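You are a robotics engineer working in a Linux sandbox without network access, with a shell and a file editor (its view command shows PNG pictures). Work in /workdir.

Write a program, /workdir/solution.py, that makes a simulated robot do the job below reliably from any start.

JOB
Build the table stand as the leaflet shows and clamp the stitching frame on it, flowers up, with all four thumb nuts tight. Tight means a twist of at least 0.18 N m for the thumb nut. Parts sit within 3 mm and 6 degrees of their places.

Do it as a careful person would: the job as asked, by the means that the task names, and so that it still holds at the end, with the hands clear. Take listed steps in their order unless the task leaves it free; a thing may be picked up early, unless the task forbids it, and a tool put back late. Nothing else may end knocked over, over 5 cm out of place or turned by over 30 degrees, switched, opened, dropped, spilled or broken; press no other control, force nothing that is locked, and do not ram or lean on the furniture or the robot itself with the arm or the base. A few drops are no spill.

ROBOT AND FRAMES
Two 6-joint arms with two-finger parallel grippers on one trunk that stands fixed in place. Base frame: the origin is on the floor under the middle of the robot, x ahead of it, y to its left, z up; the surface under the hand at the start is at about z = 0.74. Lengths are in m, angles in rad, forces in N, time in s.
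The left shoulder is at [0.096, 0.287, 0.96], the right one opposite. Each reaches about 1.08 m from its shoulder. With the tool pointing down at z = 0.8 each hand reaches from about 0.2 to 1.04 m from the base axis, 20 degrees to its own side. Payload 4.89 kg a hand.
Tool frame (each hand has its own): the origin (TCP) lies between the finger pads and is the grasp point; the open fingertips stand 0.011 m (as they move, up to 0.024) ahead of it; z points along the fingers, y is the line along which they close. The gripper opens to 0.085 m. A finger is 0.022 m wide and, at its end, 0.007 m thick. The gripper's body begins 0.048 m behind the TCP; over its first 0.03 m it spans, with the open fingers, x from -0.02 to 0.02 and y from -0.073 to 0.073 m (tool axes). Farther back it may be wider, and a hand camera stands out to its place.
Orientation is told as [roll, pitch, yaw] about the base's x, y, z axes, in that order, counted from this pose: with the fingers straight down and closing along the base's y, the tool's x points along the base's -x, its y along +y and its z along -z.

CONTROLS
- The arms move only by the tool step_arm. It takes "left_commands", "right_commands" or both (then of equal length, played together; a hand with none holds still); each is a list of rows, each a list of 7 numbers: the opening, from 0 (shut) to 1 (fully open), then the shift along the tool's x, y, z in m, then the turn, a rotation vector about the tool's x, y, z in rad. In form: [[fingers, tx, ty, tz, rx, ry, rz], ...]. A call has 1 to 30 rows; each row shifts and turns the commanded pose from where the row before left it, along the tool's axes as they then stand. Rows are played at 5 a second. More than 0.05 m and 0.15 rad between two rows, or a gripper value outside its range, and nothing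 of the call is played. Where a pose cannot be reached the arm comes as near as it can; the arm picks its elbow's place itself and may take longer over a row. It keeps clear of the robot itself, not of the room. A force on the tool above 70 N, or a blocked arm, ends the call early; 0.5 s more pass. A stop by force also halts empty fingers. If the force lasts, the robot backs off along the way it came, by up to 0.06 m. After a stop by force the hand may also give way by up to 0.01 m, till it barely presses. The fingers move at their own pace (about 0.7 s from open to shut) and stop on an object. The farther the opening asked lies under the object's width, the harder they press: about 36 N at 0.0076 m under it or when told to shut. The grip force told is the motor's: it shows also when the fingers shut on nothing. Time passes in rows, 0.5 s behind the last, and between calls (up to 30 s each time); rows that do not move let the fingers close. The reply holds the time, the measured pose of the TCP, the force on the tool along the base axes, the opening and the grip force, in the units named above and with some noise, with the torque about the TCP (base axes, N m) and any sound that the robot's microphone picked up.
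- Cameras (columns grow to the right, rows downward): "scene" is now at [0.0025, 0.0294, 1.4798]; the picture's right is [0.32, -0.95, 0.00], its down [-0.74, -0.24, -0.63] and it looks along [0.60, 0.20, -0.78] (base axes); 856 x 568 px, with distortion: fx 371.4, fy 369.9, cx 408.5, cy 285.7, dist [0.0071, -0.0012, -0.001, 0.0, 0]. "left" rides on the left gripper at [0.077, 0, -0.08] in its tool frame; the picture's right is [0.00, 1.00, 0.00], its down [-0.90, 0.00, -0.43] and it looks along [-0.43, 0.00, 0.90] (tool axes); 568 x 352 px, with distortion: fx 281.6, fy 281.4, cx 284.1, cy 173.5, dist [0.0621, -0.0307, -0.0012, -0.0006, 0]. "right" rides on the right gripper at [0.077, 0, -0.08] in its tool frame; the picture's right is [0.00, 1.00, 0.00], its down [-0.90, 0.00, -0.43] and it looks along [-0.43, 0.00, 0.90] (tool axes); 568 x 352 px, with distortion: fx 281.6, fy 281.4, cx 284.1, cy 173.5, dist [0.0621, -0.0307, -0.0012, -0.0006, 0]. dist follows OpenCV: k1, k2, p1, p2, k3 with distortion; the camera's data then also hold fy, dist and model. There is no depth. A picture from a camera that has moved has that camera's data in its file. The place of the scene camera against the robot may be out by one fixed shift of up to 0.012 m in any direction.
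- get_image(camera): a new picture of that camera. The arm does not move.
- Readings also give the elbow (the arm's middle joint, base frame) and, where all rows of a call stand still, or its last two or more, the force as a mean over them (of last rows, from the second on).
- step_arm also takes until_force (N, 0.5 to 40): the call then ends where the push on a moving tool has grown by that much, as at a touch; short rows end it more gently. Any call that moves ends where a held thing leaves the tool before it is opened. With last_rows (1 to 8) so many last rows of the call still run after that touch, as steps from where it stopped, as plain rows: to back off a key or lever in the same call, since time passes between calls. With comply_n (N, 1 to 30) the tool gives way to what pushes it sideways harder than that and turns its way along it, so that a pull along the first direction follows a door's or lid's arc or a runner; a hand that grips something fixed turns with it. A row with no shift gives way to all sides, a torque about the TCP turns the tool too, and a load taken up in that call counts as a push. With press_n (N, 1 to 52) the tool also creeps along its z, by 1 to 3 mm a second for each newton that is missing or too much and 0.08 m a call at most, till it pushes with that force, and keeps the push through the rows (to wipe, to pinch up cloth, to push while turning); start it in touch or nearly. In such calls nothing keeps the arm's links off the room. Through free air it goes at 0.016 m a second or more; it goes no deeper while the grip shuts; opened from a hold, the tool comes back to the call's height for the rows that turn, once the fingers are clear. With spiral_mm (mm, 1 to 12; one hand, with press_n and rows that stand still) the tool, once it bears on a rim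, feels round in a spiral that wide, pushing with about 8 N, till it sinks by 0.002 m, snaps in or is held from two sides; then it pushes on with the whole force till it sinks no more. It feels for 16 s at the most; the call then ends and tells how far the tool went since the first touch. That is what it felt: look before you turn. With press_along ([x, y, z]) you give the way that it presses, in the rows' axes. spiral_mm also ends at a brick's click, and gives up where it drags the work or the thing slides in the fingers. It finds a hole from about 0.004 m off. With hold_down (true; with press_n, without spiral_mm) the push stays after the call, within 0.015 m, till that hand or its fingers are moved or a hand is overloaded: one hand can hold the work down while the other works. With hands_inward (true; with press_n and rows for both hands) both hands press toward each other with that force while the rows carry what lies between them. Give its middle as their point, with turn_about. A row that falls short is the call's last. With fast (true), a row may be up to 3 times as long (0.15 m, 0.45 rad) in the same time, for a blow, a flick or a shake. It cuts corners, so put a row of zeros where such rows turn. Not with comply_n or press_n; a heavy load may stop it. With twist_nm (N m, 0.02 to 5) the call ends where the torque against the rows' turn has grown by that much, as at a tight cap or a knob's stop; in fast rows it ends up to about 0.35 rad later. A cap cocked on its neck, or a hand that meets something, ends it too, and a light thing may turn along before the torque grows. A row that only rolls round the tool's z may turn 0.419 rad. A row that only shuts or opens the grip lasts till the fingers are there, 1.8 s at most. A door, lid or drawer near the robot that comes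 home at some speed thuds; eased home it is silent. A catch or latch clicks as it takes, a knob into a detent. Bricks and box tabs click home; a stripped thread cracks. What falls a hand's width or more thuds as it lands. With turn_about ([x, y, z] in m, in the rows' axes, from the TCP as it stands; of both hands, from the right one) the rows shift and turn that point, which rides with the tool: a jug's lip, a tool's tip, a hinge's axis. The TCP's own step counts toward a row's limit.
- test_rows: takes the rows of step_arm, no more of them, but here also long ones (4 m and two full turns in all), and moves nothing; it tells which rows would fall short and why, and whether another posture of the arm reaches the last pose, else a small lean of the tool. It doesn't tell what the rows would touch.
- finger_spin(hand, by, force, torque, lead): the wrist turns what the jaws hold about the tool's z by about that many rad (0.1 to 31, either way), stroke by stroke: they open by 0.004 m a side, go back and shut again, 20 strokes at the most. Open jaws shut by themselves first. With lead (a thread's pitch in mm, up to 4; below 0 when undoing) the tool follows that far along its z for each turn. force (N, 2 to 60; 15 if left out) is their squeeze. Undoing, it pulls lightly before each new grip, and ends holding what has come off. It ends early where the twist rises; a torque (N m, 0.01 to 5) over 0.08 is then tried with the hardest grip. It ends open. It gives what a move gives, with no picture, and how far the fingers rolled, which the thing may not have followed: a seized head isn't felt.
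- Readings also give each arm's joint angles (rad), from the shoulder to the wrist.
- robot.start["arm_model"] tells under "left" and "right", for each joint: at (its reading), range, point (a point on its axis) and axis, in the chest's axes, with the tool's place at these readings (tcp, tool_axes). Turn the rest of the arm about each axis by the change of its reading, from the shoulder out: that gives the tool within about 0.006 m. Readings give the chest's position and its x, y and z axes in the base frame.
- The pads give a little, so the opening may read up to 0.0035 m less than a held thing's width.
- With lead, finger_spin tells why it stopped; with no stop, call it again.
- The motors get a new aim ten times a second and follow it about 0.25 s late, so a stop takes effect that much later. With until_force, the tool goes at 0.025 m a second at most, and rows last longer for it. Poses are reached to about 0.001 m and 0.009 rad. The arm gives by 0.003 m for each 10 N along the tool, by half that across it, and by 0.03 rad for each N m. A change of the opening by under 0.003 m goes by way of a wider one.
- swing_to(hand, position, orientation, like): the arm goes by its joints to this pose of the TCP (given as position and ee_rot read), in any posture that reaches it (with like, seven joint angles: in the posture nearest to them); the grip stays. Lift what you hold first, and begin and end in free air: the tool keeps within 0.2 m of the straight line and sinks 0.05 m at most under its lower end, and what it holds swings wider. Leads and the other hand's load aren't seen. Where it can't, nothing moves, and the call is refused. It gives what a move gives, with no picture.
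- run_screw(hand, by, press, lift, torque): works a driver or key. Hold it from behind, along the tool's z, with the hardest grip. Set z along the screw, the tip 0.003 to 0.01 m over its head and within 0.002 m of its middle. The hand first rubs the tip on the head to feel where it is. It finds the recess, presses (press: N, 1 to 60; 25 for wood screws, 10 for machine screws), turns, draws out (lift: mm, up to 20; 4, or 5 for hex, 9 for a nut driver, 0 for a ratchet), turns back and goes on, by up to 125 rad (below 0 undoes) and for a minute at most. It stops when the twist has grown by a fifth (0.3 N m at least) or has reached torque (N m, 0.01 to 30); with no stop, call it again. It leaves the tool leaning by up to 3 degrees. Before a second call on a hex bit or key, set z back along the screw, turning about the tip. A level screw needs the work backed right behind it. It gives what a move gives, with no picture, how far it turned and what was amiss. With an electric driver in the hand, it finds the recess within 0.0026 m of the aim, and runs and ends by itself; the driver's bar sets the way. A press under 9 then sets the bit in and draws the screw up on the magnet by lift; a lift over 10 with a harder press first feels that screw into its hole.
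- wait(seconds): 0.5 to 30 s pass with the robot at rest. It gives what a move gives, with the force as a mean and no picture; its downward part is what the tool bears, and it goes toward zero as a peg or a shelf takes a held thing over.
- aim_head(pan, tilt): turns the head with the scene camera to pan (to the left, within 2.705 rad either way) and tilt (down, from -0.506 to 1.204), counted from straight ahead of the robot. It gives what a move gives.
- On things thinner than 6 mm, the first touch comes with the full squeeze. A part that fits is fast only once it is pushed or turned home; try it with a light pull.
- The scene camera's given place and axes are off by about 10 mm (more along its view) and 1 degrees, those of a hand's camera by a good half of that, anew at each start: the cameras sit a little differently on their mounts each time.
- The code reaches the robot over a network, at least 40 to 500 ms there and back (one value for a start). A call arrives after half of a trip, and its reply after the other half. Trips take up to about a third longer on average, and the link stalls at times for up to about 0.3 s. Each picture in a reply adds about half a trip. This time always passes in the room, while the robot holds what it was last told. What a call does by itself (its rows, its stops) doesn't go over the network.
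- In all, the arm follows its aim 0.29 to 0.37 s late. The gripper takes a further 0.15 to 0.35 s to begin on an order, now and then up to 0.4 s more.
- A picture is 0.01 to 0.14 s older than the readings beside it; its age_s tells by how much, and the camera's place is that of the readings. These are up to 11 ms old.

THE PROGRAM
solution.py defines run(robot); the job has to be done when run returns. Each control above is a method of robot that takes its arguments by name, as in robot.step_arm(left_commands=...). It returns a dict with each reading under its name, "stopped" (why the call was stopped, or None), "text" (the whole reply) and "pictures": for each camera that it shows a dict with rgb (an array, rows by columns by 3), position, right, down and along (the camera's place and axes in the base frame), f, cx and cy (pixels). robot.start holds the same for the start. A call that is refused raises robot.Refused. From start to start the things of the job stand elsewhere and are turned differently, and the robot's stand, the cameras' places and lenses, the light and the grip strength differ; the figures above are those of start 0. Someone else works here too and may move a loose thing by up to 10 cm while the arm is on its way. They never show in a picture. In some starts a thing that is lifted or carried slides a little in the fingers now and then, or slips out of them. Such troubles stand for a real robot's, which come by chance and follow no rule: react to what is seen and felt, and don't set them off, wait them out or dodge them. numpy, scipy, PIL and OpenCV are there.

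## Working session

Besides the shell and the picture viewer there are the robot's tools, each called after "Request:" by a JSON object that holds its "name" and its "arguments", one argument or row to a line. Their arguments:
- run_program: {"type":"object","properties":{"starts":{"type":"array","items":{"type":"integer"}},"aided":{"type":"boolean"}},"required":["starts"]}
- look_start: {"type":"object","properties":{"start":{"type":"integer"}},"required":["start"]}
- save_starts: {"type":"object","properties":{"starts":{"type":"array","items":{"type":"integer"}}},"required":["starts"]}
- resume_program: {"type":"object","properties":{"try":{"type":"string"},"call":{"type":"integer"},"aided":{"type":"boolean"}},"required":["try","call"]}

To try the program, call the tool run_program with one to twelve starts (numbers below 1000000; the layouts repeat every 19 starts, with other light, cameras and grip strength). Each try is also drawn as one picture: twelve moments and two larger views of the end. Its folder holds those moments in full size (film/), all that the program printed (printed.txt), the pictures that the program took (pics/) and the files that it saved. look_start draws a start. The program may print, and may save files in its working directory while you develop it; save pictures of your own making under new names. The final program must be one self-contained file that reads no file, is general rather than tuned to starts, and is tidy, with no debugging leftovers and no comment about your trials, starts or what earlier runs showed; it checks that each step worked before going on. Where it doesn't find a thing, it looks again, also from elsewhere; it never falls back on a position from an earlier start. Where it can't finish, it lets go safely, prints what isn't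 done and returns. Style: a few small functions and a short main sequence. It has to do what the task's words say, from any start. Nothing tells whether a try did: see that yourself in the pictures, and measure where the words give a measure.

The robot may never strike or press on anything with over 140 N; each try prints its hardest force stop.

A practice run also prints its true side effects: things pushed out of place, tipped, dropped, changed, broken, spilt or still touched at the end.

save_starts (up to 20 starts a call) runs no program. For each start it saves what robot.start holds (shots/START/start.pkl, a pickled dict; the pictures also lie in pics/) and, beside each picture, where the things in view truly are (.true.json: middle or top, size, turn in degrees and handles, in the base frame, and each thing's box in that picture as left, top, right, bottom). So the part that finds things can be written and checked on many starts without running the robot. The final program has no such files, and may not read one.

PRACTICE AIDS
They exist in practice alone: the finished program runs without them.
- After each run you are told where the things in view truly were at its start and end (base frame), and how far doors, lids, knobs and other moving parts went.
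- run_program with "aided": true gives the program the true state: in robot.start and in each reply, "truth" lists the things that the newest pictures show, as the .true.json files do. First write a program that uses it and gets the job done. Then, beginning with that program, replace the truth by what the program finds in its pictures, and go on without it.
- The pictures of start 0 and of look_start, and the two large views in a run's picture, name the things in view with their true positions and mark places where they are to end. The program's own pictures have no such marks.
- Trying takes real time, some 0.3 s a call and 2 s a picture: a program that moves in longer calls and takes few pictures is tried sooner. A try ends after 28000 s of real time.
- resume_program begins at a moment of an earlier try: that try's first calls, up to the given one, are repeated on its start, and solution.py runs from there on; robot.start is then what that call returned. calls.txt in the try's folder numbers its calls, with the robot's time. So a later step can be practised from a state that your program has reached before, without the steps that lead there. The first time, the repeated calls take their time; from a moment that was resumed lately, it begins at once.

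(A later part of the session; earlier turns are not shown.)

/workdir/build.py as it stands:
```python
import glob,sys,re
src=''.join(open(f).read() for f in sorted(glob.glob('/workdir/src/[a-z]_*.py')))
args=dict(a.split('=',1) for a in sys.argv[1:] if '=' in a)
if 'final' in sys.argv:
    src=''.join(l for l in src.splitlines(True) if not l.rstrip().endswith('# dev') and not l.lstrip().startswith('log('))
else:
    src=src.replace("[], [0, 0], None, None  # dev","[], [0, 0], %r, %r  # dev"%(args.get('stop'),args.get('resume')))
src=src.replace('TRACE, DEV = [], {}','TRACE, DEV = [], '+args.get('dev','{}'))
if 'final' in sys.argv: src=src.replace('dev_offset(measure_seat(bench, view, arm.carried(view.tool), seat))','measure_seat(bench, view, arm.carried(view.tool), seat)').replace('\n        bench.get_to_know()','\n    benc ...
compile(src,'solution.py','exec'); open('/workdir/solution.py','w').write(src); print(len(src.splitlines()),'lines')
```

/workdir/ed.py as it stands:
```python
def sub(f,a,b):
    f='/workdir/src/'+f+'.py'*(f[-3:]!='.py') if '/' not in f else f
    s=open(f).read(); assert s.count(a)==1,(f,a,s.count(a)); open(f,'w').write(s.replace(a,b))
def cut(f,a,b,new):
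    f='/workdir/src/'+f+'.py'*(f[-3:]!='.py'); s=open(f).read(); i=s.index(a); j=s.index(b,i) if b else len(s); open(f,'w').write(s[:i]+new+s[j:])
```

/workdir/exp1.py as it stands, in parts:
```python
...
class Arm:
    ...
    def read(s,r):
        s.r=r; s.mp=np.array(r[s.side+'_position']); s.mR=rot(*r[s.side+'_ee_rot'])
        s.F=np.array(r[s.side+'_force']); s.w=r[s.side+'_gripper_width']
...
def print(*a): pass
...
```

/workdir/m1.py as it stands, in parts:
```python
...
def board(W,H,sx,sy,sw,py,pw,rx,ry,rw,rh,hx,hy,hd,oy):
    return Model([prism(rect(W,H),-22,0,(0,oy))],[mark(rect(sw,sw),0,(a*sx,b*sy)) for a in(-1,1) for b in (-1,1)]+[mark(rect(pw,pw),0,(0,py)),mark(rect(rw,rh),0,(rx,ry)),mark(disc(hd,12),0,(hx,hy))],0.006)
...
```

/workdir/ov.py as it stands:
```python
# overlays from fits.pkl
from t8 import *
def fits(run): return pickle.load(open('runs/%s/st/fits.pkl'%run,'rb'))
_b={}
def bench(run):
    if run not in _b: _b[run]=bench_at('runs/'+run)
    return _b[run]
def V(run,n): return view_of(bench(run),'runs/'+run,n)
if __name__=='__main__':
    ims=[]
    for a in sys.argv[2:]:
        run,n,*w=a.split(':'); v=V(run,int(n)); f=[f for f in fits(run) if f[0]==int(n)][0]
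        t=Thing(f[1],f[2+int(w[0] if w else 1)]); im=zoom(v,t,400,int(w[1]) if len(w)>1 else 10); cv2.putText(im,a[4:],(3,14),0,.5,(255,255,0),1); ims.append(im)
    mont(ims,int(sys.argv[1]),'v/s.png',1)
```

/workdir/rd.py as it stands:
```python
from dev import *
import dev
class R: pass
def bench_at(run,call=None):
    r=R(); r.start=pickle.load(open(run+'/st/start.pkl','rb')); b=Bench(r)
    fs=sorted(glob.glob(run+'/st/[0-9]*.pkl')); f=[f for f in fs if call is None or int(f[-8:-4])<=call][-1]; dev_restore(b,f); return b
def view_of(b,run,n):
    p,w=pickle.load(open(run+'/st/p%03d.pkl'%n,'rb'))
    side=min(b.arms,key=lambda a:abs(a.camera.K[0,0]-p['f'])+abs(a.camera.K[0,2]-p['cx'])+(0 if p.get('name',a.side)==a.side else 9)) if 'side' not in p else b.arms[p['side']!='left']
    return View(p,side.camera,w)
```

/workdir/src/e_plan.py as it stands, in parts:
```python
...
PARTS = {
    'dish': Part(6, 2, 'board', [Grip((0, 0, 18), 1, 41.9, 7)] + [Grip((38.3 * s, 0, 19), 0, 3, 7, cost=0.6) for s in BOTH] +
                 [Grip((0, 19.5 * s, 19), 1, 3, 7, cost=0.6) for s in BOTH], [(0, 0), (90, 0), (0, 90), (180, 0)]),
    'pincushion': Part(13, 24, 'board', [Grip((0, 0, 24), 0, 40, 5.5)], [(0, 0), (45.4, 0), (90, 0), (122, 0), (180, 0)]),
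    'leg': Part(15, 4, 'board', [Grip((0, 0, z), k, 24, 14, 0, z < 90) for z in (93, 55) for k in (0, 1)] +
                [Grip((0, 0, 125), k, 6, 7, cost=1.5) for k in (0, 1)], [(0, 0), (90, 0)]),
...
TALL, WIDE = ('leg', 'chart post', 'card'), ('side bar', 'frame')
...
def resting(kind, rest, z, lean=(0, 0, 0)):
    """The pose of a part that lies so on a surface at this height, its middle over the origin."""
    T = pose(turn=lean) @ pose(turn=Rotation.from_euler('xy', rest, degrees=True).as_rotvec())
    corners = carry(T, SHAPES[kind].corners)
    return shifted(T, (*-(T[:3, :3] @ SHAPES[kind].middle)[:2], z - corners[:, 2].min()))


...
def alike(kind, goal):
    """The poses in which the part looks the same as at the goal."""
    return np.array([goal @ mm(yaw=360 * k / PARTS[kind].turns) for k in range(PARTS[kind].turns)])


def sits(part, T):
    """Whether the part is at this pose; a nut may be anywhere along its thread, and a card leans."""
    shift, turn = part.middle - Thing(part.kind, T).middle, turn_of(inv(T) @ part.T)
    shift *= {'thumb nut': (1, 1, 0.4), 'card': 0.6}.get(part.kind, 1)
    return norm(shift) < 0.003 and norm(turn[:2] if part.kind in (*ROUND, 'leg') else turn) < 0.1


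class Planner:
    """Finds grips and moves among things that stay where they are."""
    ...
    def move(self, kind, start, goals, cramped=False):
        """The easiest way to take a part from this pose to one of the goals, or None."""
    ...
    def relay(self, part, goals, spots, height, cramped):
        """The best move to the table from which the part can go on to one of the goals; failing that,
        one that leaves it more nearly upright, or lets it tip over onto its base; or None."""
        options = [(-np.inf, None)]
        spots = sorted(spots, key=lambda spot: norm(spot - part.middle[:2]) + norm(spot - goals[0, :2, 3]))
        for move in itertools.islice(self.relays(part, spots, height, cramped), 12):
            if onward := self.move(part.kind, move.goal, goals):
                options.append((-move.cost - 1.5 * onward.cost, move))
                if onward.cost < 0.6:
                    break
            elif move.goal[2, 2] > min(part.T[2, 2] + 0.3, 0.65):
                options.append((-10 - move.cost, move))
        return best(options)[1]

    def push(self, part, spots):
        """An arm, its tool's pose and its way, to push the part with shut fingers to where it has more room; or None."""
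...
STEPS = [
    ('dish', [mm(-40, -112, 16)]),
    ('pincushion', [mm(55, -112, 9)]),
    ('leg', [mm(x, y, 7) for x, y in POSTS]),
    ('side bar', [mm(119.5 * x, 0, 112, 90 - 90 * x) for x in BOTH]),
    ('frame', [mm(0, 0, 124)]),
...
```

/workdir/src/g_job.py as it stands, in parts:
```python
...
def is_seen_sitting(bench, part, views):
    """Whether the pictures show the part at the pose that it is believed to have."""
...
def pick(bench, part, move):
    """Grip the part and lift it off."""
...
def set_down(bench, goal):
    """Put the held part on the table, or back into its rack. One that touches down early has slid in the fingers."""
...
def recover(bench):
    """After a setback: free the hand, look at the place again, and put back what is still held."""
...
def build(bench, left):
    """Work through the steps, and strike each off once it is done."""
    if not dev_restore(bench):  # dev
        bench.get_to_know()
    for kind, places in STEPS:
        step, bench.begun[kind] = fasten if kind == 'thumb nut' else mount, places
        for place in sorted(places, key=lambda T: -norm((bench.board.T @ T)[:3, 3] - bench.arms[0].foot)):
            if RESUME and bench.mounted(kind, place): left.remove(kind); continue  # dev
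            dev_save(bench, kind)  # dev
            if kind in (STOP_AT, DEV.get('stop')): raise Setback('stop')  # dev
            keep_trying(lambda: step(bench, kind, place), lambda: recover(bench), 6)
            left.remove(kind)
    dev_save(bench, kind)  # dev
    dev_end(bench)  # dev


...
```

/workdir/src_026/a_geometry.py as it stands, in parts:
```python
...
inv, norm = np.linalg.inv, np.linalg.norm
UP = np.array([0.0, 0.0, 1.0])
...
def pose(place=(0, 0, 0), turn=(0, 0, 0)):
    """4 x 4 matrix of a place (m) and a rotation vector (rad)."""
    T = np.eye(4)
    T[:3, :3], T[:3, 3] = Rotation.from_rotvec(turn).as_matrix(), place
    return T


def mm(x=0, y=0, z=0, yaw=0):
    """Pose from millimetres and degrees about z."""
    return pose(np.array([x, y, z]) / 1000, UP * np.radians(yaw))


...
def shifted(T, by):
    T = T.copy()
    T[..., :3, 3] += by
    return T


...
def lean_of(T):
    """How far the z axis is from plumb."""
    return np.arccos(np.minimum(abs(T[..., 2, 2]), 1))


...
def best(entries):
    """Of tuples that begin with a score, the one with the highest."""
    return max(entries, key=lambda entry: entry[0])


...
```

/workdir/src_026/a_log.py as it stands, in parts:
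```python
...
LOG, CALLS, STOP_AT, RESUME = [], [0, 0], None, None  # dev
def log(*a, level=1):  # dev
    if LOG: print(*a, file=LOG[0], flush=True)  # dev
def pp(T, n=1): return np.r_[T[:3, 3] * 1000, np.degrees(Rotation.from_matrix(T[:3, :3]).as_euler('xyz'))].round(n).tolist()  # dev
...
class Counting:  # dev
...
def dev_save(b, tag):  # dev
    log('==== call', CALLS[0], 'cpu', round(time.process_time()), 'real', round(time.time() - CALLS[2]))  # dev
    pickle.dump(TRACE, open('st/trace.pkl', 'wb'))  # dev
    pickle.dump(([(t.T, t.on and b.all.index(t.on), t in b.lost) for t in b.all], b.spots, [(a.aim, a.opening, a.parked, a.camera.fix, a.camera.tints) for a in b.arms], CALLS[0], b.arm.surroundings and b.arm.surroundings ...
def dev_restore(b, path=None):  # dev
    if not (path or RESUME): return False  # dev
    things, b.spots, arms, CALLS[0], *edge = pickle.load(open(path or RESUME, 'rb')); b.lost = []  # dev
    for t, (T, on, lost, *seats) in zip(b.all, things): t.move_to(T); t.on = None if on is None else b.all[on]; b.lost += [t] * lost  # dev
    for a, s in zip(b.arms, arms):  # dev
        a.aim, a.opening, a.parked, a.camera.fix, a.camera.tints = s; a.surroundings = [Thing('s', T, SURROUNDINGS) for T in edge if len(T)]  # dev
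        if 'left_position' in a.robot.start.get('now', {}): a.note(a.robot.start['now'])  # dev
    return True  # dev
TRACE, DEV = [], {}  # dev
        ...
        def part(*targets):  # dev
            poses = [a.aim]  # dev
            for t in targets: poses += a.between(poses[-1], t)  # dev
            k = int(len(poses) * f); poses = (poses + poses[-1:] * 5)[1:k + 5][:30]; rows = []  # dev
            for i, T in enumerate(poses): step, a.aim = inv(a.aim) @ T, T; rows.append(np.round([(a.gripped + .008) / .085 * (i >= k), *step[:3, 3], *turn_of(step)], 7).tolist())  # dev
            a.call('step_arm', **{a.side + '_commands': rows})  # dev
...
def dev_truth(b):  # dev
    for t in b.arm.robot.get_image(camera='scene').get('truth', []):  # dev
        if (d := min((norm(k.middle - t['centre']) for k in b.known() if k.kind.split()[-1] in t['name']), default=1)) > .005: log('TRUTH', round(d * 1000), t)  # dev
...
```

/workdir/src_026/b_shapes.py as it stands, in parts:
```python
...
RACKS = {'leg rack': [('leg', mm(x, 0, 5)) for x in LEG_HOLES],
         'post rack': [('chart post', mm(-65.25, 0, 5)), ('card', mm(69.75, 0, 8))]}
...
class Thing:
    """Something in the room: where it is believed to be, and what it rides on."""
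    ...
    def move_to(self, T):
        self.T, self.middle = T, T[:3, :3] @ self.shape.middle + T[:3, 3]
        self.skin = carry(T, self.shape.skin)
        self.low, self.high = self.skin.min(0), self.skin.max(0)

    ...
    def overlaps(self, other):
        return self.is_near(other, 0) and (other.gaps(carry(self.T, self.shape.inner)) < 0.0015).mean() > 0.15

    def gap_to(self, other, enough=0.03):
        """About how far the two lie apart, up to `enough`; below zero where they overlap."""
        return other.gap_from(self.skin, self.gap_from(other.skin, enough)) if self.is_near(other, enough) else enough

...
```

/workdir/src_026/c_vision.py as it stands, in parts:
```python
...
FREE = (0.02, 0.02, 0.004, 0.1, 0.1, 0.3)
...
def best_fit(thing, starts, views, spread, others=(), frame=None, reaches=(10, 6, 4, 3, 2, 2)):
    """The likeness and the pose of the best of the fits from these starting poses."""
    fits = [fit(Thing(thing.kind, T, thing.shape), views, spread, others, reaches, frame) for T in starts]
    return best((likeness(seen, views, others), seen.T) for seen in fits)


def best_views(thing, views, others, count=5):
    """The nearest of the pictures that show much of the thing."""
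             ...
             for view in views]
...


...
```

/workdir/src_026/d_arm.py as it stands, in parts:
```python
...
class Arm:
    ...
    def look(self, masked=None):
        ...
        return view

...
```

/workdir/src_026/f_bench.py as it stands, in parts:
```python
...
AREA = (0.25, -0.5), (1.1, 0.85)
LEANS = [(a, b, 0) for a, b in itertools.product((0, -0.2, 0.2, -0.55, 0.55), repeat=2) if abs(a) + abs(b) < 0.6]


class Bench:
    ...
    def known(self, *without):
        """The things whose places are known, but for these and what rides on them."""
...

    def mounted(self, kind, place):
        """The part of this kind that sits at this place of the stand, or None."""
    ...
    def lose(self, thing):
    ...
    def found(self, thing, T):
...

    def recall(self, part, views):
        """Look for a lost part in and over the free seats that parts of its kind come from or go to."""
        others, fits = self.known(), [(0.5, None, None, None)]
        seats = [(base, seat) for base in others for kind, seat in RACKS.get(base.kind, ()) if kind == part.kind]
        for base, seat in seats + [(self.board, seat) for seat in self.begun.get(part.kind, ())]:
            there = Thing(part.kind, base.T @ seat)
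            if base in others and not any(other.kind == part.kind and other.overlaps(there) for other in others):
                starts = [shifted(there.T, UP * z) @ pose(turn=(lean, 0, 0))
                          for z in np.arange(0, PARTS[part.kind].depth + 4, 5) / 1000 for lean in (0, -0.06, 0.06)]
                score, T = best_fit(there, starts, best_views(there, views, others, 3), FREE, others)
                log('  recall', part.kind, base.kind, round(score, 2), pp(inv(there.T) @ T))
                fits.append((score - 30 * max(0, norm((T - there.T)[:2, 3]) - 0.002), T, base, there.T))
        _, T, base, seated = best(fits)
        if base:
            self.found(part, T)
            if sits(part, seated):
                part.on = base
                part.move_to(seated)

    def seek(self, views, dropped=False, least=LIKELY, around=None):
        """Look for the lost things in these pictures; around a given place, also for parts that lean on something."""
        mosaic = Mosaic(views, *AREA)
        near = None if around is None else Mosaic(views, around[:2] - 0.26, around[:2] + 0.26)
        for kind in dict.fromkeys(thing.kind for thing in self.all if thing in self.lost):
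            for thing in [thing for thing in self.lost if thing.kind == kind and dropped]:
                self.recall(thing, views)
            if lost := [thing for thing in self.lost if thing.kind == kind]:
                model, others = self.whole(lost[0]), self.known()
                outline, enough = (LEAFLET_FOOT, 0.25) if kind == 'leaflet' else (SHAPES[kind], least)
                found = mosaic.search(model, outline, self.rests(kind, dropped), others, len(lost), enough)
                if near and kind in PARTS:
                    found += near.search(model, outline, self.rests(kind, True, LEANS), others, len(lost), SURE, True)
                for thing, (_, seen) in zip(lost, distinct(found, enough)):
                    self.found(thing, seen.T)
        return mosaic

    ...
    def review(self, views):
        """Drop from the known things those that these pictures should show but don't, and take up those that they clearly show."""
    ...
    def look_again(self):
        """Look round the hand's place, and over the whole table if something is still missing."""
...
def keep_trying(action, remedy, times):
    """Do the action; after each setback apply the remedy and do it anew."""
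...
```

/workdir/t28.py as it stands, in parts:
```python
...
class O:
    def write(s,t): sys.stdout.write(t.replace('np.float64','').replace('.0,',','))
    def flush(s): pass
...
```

```bash
cd /workdir && export OMP_NUM_THREADS=1 OPENBLAS_NUM_THREADS=1 && python - <<'E'
from ed import *
cut('f_bench','    def recall','    def seek','''    def recall(self, part, views, around):
        """Look for a lost part in and over the free seats that parts of its kind come from or go to.
        Around a given place, a tall part may also lean far out of its seat."""
        others, fits = self.known(), [(0.5, None, None, None)]
        seats = [(base, seat) for base in others for kind, seat in RACKS.get(base.kind, ()) if kind == part.kind]
        for base, seat in seats + [(self.board, seat) for seat in self.begun.get(part.kind, ())]:
            there = Thing(part.kind, base.T @ seat)
            if base in others and not any(other.kind == part.kind and other.overlaps(there) for other in others):
                starts = [shifted(there.T, UP * z) @ pose(turn=(lean, 0, 0))
                          for z in np.arange(0, PARTS[part.kind].depth + 4, 5) / 1000 for lean in (0, -0.06, 0.06)]
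                if around is not None and part.kind in TALL and norm((there.middle - around)[:2]) < 0.2:
                    starts += [shifted(there.T, UP * 0.015 * norm(lean)) @ pose(turn=lean) for lean in TOPPLES]
                score, T = best_fit(there, starts, best_views(there, views, others, 3), FREE, others)
                log('  recall', part.kind, base.kind, round(score, 2), pp(inv(there.T) @ T))
                fits.append((score - 30 * max(0, norm((T - there.T)[:2, 3]) - 0.002 - 0.015 * lean_of(T)), T, base, there.T))
        _, T, base, seated = best(fits)
        if base:
            self.found(part, T)
            if sits(part, seated):
                part.on = base
                part.move_to(seated)

''')
sub('f_bench','self.recall(thing, views)','self.recall(thing, views, around)')
sub('f_bench',"if abs(a) + abs(b) < 0.6]\n","if abs(a) + abs(b) < 0.6]\nTOPPLES = [(a, b, 0) for a, b in itertools.product(np.arange(-5, 6) * 0.15, repeat=2) if np.hypot(a, b) < 0.8]\n")
E
ls runs/026_start309/st | grep -v '^p' | head -12 | tr '\n' ' '; grep -n '====\| pic \|TRUTH' runs/026_start309/log.txt | sed -n 28,56p | cut -c1-60 | tr '\n' ';'
cat > t36.py <<'E'
# t36.py run call first last x y : look-again offline from a saved state
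from ov import *
import dev
class O:
    def write(s,t): sys.stdout.write(t.replace('np.float64','').replace('.0,',','))
    def flush(s): pass
def L(*a,level=1):
    if 'review' not in a[0]: print(*a,file=O())
dev.log=L
run=sys.argv[1]; call,a,z=map(int,sys.argv[2:5]); place=np.array([*map(float,sys.argv[5:7]),740])/1000
b=bench_at('runs/'+run,call); views=[view_of(b,'runs/'+run,n) for n in range(a,z+1)]
for k,p in STEPS: b.begun[k]=p
for kind in sys.argv[7:]: b.lose(min((t for t in b.known() if t.kind==kind),key=lambda t:norm(t.middle-place)))
print('lost',[t.kind for t in b.lost]); t0=time.time()
b.review(views[:4]); print('lost',[t.kind for t in b.lost],round(time.time()-t0))
if b.lost: b.review(views); print('lost',[t.kind for t in b.lost],round(time.time()-t0)); b.seek(views,True,.5,place)
print('lost',[t.kind for t in b.lost],round(time.time()-t0),[(t.kind,pp(t.T,0),(t.middle*1000).round()) for t in b.known() if norm((t.middle-place)[:2])<.12])
dev.LOG.append(0); os.makedirs('st',exist_ok=True); dev.CALLS[:]=[int(run[-3:]),0,0]; dev.dev_save(b,''); dev.LOG.pop()
E
```

```text
0042.pkl 0056.pkl 0069.pkl 0115.pkl 0156.pkl 0197.pkl 0240.pkl 0281.pkl 0299.pkl 0344.pkl 0377.pkl 0415.pkl 150:      pic 26 call 69;152:==== call 69 cpu 32 real 251;157:      pic 27 call 71;170:      pic 28 call 82;174:      pic 29 call 84;178:      pic 30 call 86;182:      pic 31 call 88;218:      pic 32 call 91;222:      pic 33 call 93;226:      pic 34 call 95;230:      pic 35 call 97;234:      pic 36 call 99;238:      pic 37 call 101;244:      pic 38 call 104;248:      pic 39 call 106;252:      pic 40 call 108;256:      pic 41 call 110;260:      pic 42 call 112;264:      pic 43 call 114;312:TRUTH 55 {'name': 'stand leg', 'centre': [0.65, -0.038, ;313:TRUTH 94 {'name': 'stand leg', 'centre':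 [0.661, -0.076,;314:==== call 115 cpu 141 real 740;319:      pic 44 call 117;327:      pic 45 call 123;331:      pic 46 call 125;335:      pic 47 call 127;339:      pic 48 call 129;374:      pic 49 call 132;378:      pic 50 call 134;
```

```bash
cd /workdir && export OMP_NUM_THREADS=1 OPENBLAS_NUM_THREADS=1 && python t36.py 026_start309 115 28 43 661 -63 2>&1 | cut -c1-400
```

```text
lost ['leg', 'leg']
  recall leg leg rack 0.24 [7.5, -3.6, -5.2, -5.3, -5.3, 3.2]
  recall leg leg rack 0.26 [6.1, -2.5, 3.1, -1.6, -2, -5.8]
  recall leg board 0.0 [0, 0, 0, 0, 0, 0.0]
  recall leg board 0.13 [-0.4, 0.4, 14.5, 9.9, 6.3, -4.5]
  recall leg board 0.0 [-0, 0, 0, 0, 0, 0.0]
  recall leg board 0.19 [3.7, 1.7, 13.1, 6.3, -0.6, -2.6]
  recall leg leg rack 0.24 [7.5, -3.6, -5.2, -5.3, -5.3, 3.2]
  recall leg leg rack 0.26 [6.1, -2.5, 3.1, -1.6, -2, -5.8]
  recall leg board 0.0 [0, 0, 0, 0, 0, 0.0]
  recall leg board 0.13 [-0.4, 0.4, 14.5, 9.9, 6.3, -4.5]
  recall leg board 0.0 [-0, 0, 0, 0, 0, 0.0]
  recall leg board 0.19 [3.7, 1.7, 13.1, 6.3, -0.6, -2.6]
  search leg 4 5 [(0.37, [709, -126, 773, 90, 0, 2.0]), (0.36, [826, 44, 751, 90, 0, -178.0]), (0.33, [824, 82, 773, 90, 0, -170.0])]
lost ['leg', 'leg'] 9
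  recall leg leg rack 0.24 [7.4, -3.6, -5.2, -5.2, -5.2, 3.1]
  recall leg leg rack 0.27 [5.9, -2.5, 3.2, -1.6, -2, -5.8]
  recall leg board 0.21 [-2, -0, 17.2, -4.6, 4.8, 2.6]
  recall leg board 0.18 [-4.3, 3.4, -1.9, -0.2, 0.7, -2.1]
  recall leg board 0.28 [-2.4, -2.3, 18.5, 1.9, 5.2, -4.8]
  recall leg board 0.19 [3.6, 1.5, 13.2, 6.3, -0.6, -2.7]
  recall leg leg rack 0.24 [7.4, -3.6, -5.2, -5.2, -5.2, 3.1]
  recall leg leg rack 0.27 [5.9, -2.5, 3.2, -1.6, -2, -5.8]
  recall leg board 0.21 [-2, -0, 17.2, -4.6, 4.8, 2.6]
  recall leg board 0.18 [-4.3, 3.4, -1.9, -0.2, 0.7, -2.1]
  recall leg board 0.28 [-2.4, -2.3, 18.5, 1.9, 5.2, -4.8]
  recall leg board 0.19 [3.6, 1.5, 13.2, 6.3, -0.6, -2.7]
  search leg 4 5 [(0.42, [550, 541, 773, 90, 0, -5.0]), (0.42, [419, 503, 773, 90, 0, 172.0]), (0.36, [421, 651, 773, 90, 0, 85.0])]
lost ['leg', 'leg'] 23
  recall leg leg rack 0.67 [-2.6, 0.6, 12.3, 10, 36.4, 2.5]
  recall leg leg rack 0.68 [-0.9, 0.3, 2.8, 0.2, 10.3, 1.0]
  recall leg board 0.21 [-2, -0, 17.2, -4.6, 4.8, 2.6]
  recall leg board 0.18 [-4.3, 3.4, -1.9, -0.2, 0.7, -2.1]
  recall leg board 0.28 [-2.4, -2.3, 18.5, 1.9, 5.2, -4.8]
  recall leg board 0.28 [1.9, -1.2, 8.6, -4, -47.6, 13.5]
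  recall leg leg rack 0.67 [-2.6, 0.6, 12.3, 10, 36.4, 2.5]
  recall leg board 0.21 [-2, -0, 17.2, -4.6, 4.8, 2.6]
  recall leg board 0.18 [-4.3, 3.4, -1.9, -0.2, 0.7, -2.1]
  recall leg board 0.28 [-2.4, -2.3, 18.5, 1.9, 5.2, -4.8]
  recall leg board 0.28 [1.9, -1.2, 8.6, -4, -47.6, 13.5]
lost [] 55 [('leg rack', [651.0, -83.0, 739.0, 0.0, 0.0, 91.0], array([651., -83., 749.])), ('leg', [650.0, -51.0, 747.0, 0.0, 10.0, 92.0], array([650., -38., 819.])), ('leg', [651.0, -119.0, 757.0, 10.0, 36.0, 93.0], array([661., -76., 815.])), ('leg', [649.0, 17.0, 744.0, 0.0, 0.0, 91.0], array([649.,  17., 818.])), ('post rack', [731.0, -108.0, 739.0, 0.0, 0.0, -88.0], array([ 731., -108.,  749
==== call 309 cpu 55 real 1797927104
```

```bash
cd /workdir && export OMP_NUM_THREADS=1 OPENBLAS_NUM_THREADS=1 && cat > t37.py <<'E'
# chains of moves for dropped parts
from rd import *
def E(x,y,z,r,p,w): return pose(np.array([x,y,z])/1000,Rotation.from_euler('xyz',[r,p,w],degrees=True).as_rotvec())
def chain(b,part,place):
    t0=time.time(); kind=part.kind
    for _ in range(5):
        goals=alike(kind,b.board.T@place); P=Planner(b.arms,b.known(part))
        if m:=P.move(kind,part.T,goals): print('   direct',round(m.cost,2),m.arm.side,pp(inv(m.hold),0),'lean',np.degrees([lean_of(part.T@m.hold),lean_of(m.goal@m.hold)]).round(),round(time.time()-t0)); return True
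        for cr in (False,True):
            if m:=P.relay(part,goals,b.spots,b.board.T[2,3],cr): break
        if not m:
            p=P.push(part,b.spots); print('   none; push',p and (p[0].side,pp(p[1],0),p[2]*1000),round(time.time()-t0)); return False
        print('   relay','cramped'*cr,round(m.cost,2),m.arm.side,pp(inv(m.hold),0),'lean',np.degrees([lean_of(part.T@m.hold),lean_of(m.goal@m.hold)]).round(),'to',pp(m.goal,0),round(time.time()-t0)); part.move_to(m.goal)
PL=dict(STEPS)
def case(run,call,kind,T,k=0,clear=False):
    b=bench_at('runs/026_start%d'%run,call); print(run,kind,flush=True)
    ts=[t for t in b.all if t.kind==kind and t.on is not b.board]
    part=next((t for t in ts if t in b.lost),None) or min(ts,key=lambda t:norm(t.middle-T[:3,3]))
    if part in b.lost: b.lost.remove(part)
    part.on=None; part.move_to(T)
    if clear:
        for t,p in zip([t for t in ts if t is not part],[p for j,p in enumerate(PL[kind]) if j!=k and not b.mounted(kind,p)]): t.on=b.board; t.move_to(b.board.T@p)
    chain(b,part,PL[kind][k])
C={'301':lambda:case(301,None,'leg',E(728,18,750,90,0,123),2,True),
   '317':lambda:case(317,None,'thumb nut',E(606,23,755,180,0,0),1),
   '312':lambda:case(312,230,'side bar',shifted(pose(turn=UP*1.54)@resting('side bar',(180,-6.2),.7387),(.728,.391,0)),0),
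   '314':lambda:case(314,None,'pincushion',E(732,-45,786,128,6,161)),
   '304':lambda:case(304,None,'thumb nut',E(785,146,750,90,-15,20),1)}
if __name__=='__main__':
  for a in sys.argv[1:]:
    if a=='309':
        b=bench_at('runs/026_start309',115); dev_restore(b,'st/0309.pkl')
        for t in sorted([t for t in b.known() if t.kind=='leg'],key=lambda t:-lean_of(t.T))[:2]: print(309,pp(t.T,0)); T=t.T; chain(b,t,PL['leg'][3]); t.move_to(T)
    else: C[a]()
E
(python t37.py 309 301 314 2>&1 | grep -v Warn > v/o1.txt &  python t37.py 317 312 304 2>&1 | grep -v Warn > v/o2.txt; wait); cat v/o1.txt v/o2.txt | cut -c1-220
```

```text
309 [651.0, -119.0, 757.0, 10.0, 36.0, 93.0]
   relay cramped 2.84 left [79.0, 0.0, 114.0, 180.0, -43.0, 180.0] lean [10. 43.] to [574.0, -57.0, 739.0, 0.0, 0.0, -60.0] 8
   direct 0.0 left [0.0, 0.0, 103.0, 180.0, 0.0, 90.0] lean [0. 0.] 8
309 [650.0, -51.0, 747.0, 0.0, 10.0, 92.0]
   direct 1.8 left [-0.0, -0.0, 142.0, 180.0, 0.0, -90.0] lean [10.  0.] 1
301 leg
   relay cramped 1.9 left [119.0, 0.0, 20.0, -90.0, 0.0, 90.0] lean [0. 0.] to [437.0, -109.0, 750.0, 90.0, 0.0, 60.0] 8
   direct 1.72 right [53.0, 0.0, 99.0, -145.0, 0.0, 90.0] lean [55. 35.] 9
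314 pincushion
   none; push None 43
317 thumb nut
   relay  2.2 left [2.0, 0.0, 20.0, -63.0, -13.0, 83.0] lean [64. 26.] to [559.0, 19.0, 751.0, 90.0, 15.0, 180.0] 20
   none; push ('left', [530.0, 30.0, 774.0, 180.0, -26.0, 71.0], array([ 37.75, -13.22,   0.  ])) 26
312 side bar
   relay cramped 1.59 left [-5.0, 0.0, 13.0, -25.0, 0.0, 90.0] lean [26. 65.] to [778.0, 336.0, 853.0, 90.0, 0.0, 0.0] 13
   direct 1.64 left [5.0, 0.0, 30.0, -145.0, 0.0, 90.0] lean [55. 35.] 14
304 thumb nut
   none; push None 39
```

```bash
cd /workdir && export OMP_NUM_THREADS=1 OPENBLAS_NUM_THREADS=1 && python - <<'E'
from ed import *
sub('e_plan',"""                options.append((-10 - move.cost, move))
""","""                upright = shifted(resting(part.kind, (0, 0), height), Thing(part.kind, move.goal).middle * (1, 1, 0))
                onward = self.move(part.kind, move.goal, np.array([upright @ mm(yaw=yaw) for yaw in range(0, 360, 30)]))
                options.append((-10 - move.cost - (onward.cost if onward else 10), move))
""")
sub('g_job',"lambda: recover(bench), 6)","lambda: recover(bench), 8)")
sub('g_job',"    for kind, places in STEPS:\n        step,","    dev_lay(bench)  # dev\n    for kind, places in STEPS:\n        step,")
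s=open('src/a_log.py').read()
s+='''def dev_lay(b):  # dev
    for kind, rests in DEV.get('lay', []):  # dev
      try:  # dev
        part = min((t for t in b.known() if t.kind == kind), key=lambda t: abs(t.middle[0] - .55)); z = b.board.T[2, 3]  # dev
        for rest in rests:  # dev
            P = Planner(b.arms, b.known(part)); ms = []  # dev
            for spot in sorted(b.spots, key=lambda s: norm(s - part.middle[:2])):  # dev
                stops = [Thing(kind, pose((*spot, 0), UP * y) @ resting(kind, rest, z)) for y in np.arange(12) * np.pi / 6]; stops = [alike(kind, s.T) for s in stops if all(s.gap_to(t, .06) > .04 for t in P.things)]  # dev
                for s in stops:  # dev
                    if m := P.move(kind, part.T, s) or P.move(kind, part.T, s, True):  # dev
                        nxt = rests[rests.index(rest) + 1:]  # dev
                        if not nxt or any(P.move(kind, m.goal, np.concatenate([alike(kind, pose((*spot, 0), UP * y) @ resting(kind, nxt[0], z)) for y in np.arange(12) * np.pi / 6]), c) for c in (False, True)): ms = [m]; break  # dev
                if ms: break  # dev
            if not ms: log('LAY none', kind, rest); break  # dev
            m = ms[0]; log('LAY', kind, rest, m.arm.side, pp(inv(m.hold)), pp(m.goal)); pick(b, part, m); set_down(b, m.goal); is_seen_sitting(b, part, [m.arm.look()])  # dev
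        b.lose(part); b.look_again(); dev_truth(b); dev_save(b, '')  # dev
      except Setback as e: log('LAY failed', e); recover(b)  # dev
'''
open('src/a_log.py','w').write(s)
E
python t37.py 317 2>&1 | grep -v Warn | cut -c1-200; cat t18.py | head -60
```

```text
317 thumb nut
   relay  2.2 left [2.0, 0.0, 20.0, -63.0, -13.0, 83.0] lean [64. 26.] to [518.0, -35.0, 751.0, 90.0, 15.0, 30.0] 24
   relay  1.88 right [6.0, 0.0, 33.0, -146.0, -9.0, 102.0] lean [55. 35.] to [522.0, -42.0, 738.0, 0.0, 0.0, 75.0] 27
   direct 0.33 left [-0.0, -0.0, 29.0, 180.0, 0.0, -90.0] lean [0. 0.] 27
# smoke test: kinematic mock robot, pictures replayed at random (scores forced)
from t5 import *
import dev
dev.LOG.append(open('v/mock.txt','w')); dev.dev_save=lambda *a:0; dev.dev_fit=lambda *a:0; dev.dev_view=lambda *a:0; dev.dev_restore=lambda b:True
i=int(sys.argv[1]); b=fresh(i); o,s=load(i); rng=np.random.default_rng(0)
class Mock:
    Refused=KeyError; n=0
    def __init__(m): m.T={a.side:a.tool.copy() for a in b.arms}; m.w={'left':.085,'right':.085}
    def rep(m,stopped=None):
        r={'stopped':stopped,'time_s':0,'text':''}
        for a in b.arms:
            T=m.T[a.side]; r.update({a.side+'_position':T[:3,3]+a.bias,a.side+'_ee_rot':Rotation.from_matrix((T@inv(DOWN))[:3,:3]).as_euler('xyz'),a.side+'_force':[0,0,rng.choice([0,6.])],a.side+'_ft_torque':[0,0,0.],a.side+'_gripper_width':m.w[a.side]})
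        return r
    def step_arm(m,**k):
        side='left' if 'left_commands' in k else 'right'
        for r in k[side+'_commands']:
            assert norm(r[1:4])<.05 and norm(r[4:])<.15 and 0<=r[0]<=1,r
            m.T[side]=m.T[side]@pose(r[1:4],r[4:]); m.w[side]=max(r[0]*.085,0 if r[0] else G[0])
        return m.rep()
    def wait(m,**k): return m.rep()
    def finger_spin(m,hand,**k): m.n+=1; m.w[hand]=.038; return m.rep('torque asked for' if m.n%3==0 else None)
    def get_image(m,camera):
        p=dict(next(p for t,side,p,_ in o if side==camera)); C=m.T[camera]@MOUNT
        p.update(position=C[:3,3],right=C[:3,0],down=C[:3,1],along=C[:3,2]); return {'pictures':{camera:p}}
m=Mock(); G=[0]
for a in b.arms: a.robot=m
g0=dev.grip
def g(part,move): G[0]=move.width; g0(part,move)
dev.grip=g
l0=dev.likeness; dev.likeness=lambda *a:(l0(*a),.1 if rng.random()<float(sys.argv[2]) else .8)[1]
f0=dev.fit
def f(t,*a,**k): T=t.T; f0(t,*a,**k); t.move_to(T); return t
dev.fit=f
dev.dev_truth=lambda b:0; dev.DEV['nudge']=['leg','toe clamp']; dev.twist=lambda *a:True; dev.Bench.look_again=lambda s:[s.found(t,t.T) for t in s.lost[:]]
left=[kind for kind,places in STEPS for _ in places]; t0=time.time()
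try: build(b,left); left=inspect(b)
except Setback as e: print('stop',e)
withdraw(b); print(left,time.time()-t0)
```

```bash
cd /workdir && export OMP_NUM_THREADS=1 OPENBLAS_NUM_THREADS=1 && python - <<'E'
from ed import *
s=open('src/a_log.py').read()
s=s.replace("""dev_truth(b); dev_save(b, '')  # dev
      except""","""dev_truth(b); dev_save(b, '')  # dev
        def right():  # dev
            for _ in range(4):  # dev
                others = [t for t in b.known() if t.kind == kind and lean_of(t.T) < .1 and t.T[2, 2] > 0]
                part = next((t for t in b.known() if t.kind == kind and t not in others), None)
                if part is None: log('RIGHT done', [t.kind for t in b.lost]); dev_truth(b); return  # dev
                P = Planner(b.arms, b.known(part)); goals = alike(kind, b.board.T @ dict(STEPS)[kind][0])  # dev
                m = P.relay(part, goals, b.spots, z, False) or P.relay(part, goals, b.spots, z, True)  # dev
                if not m: log('RIGHT none'); return  # dev
                log('RIGHT', kind, round(m.cost, 2), m.arm.side, pp(part.T), pp(inv(m.hold)), pp(m.goal)); pick(b, part, m); set_down(b, m.goal)  # dev
                if not is_seen_sitting(b, part, [m.arm.look()]): b.lose(part); b.look_again()  # dev
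        if kind in ('thumb nut', 'toe clamp'): keep_trying(right, lambda: recover(b), 4)  # dev
      except""")
s=''.join(l if l.rstrip().endswith('# dev') else l.rstrip()+'  # dev\n' for l in s.splitlines(True))
open('src/a_log.py','w').write(s)
sub('g_job',"            dev_save(bench, kind)  # dev\n            if kind in","            if kind not in DEV.get('only', [kind]): continue  # dev\n            dev_save(bench, kind)  # dev\n            if kind in")
E
(timeout 500 python t18.py 5 0.03 2>&1 | grep -v Warn | tail -3)
```

```text
[] 81.38842558860779
```

```bash
cd /workdir && python build.py "dev={'cap':2200,
401:{'stop':'frame','drop':{'leg':[.15,-1,.28],'side bar':[.25,-1,.45]}},
402:{'stop':'frame','drop':{'leg':[.2,-1,-1,.33],'side bar':[.35]}},
403:{'stop':'frame','drop':{'leg':[-1,.1,.3],'side bar':[-1,.3]}},
404:{'stop':'frame','drop':{'leg':[.25,-1,.18],'side bar':[.2,-1,.6]}},
405:{'stop':'toe clamp','lay':[('side bar',[(90,0),(180,-6.2)])]},
406:{'stop':'toe clamp','lay':[('side bar',[(-90,0),(180,-6.2)]),('thumb nut',[(90,0),(180,0)])]},
407:{'stop':'leg','lay':[('thumb nut',[(90,0),(180,0)]),('toe clamp',[(-90,0),(180,0)]),('dish',[(90,0),(180,0)])]},
408:{'only':['chart post','card'],'lay':[('thumb nut',[(90,0),(180,0)]),('toe clamp',[(-90,0),(180,0)])],'drop':{'chart post':[.15]}},
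409:{'only':['chart post','card'],'drop':{'chart post':[.1,.3],'card':[.1]}},
410:{'only':['chart post','card'],'drop':{'chart post':[.2],'card':[.25]}},
411:{'only':['dish','pincushion','chart post','card'],'drop':{'dish':[.3],'pincushion':[.3],'chart post':[.25]}},
412:{'only':['dish','pincushion','chart post','card'],'drop':{'dish':[.5],'pincushion':[.15],'card':[.18]}}}"
```

```text
1784 lines
```

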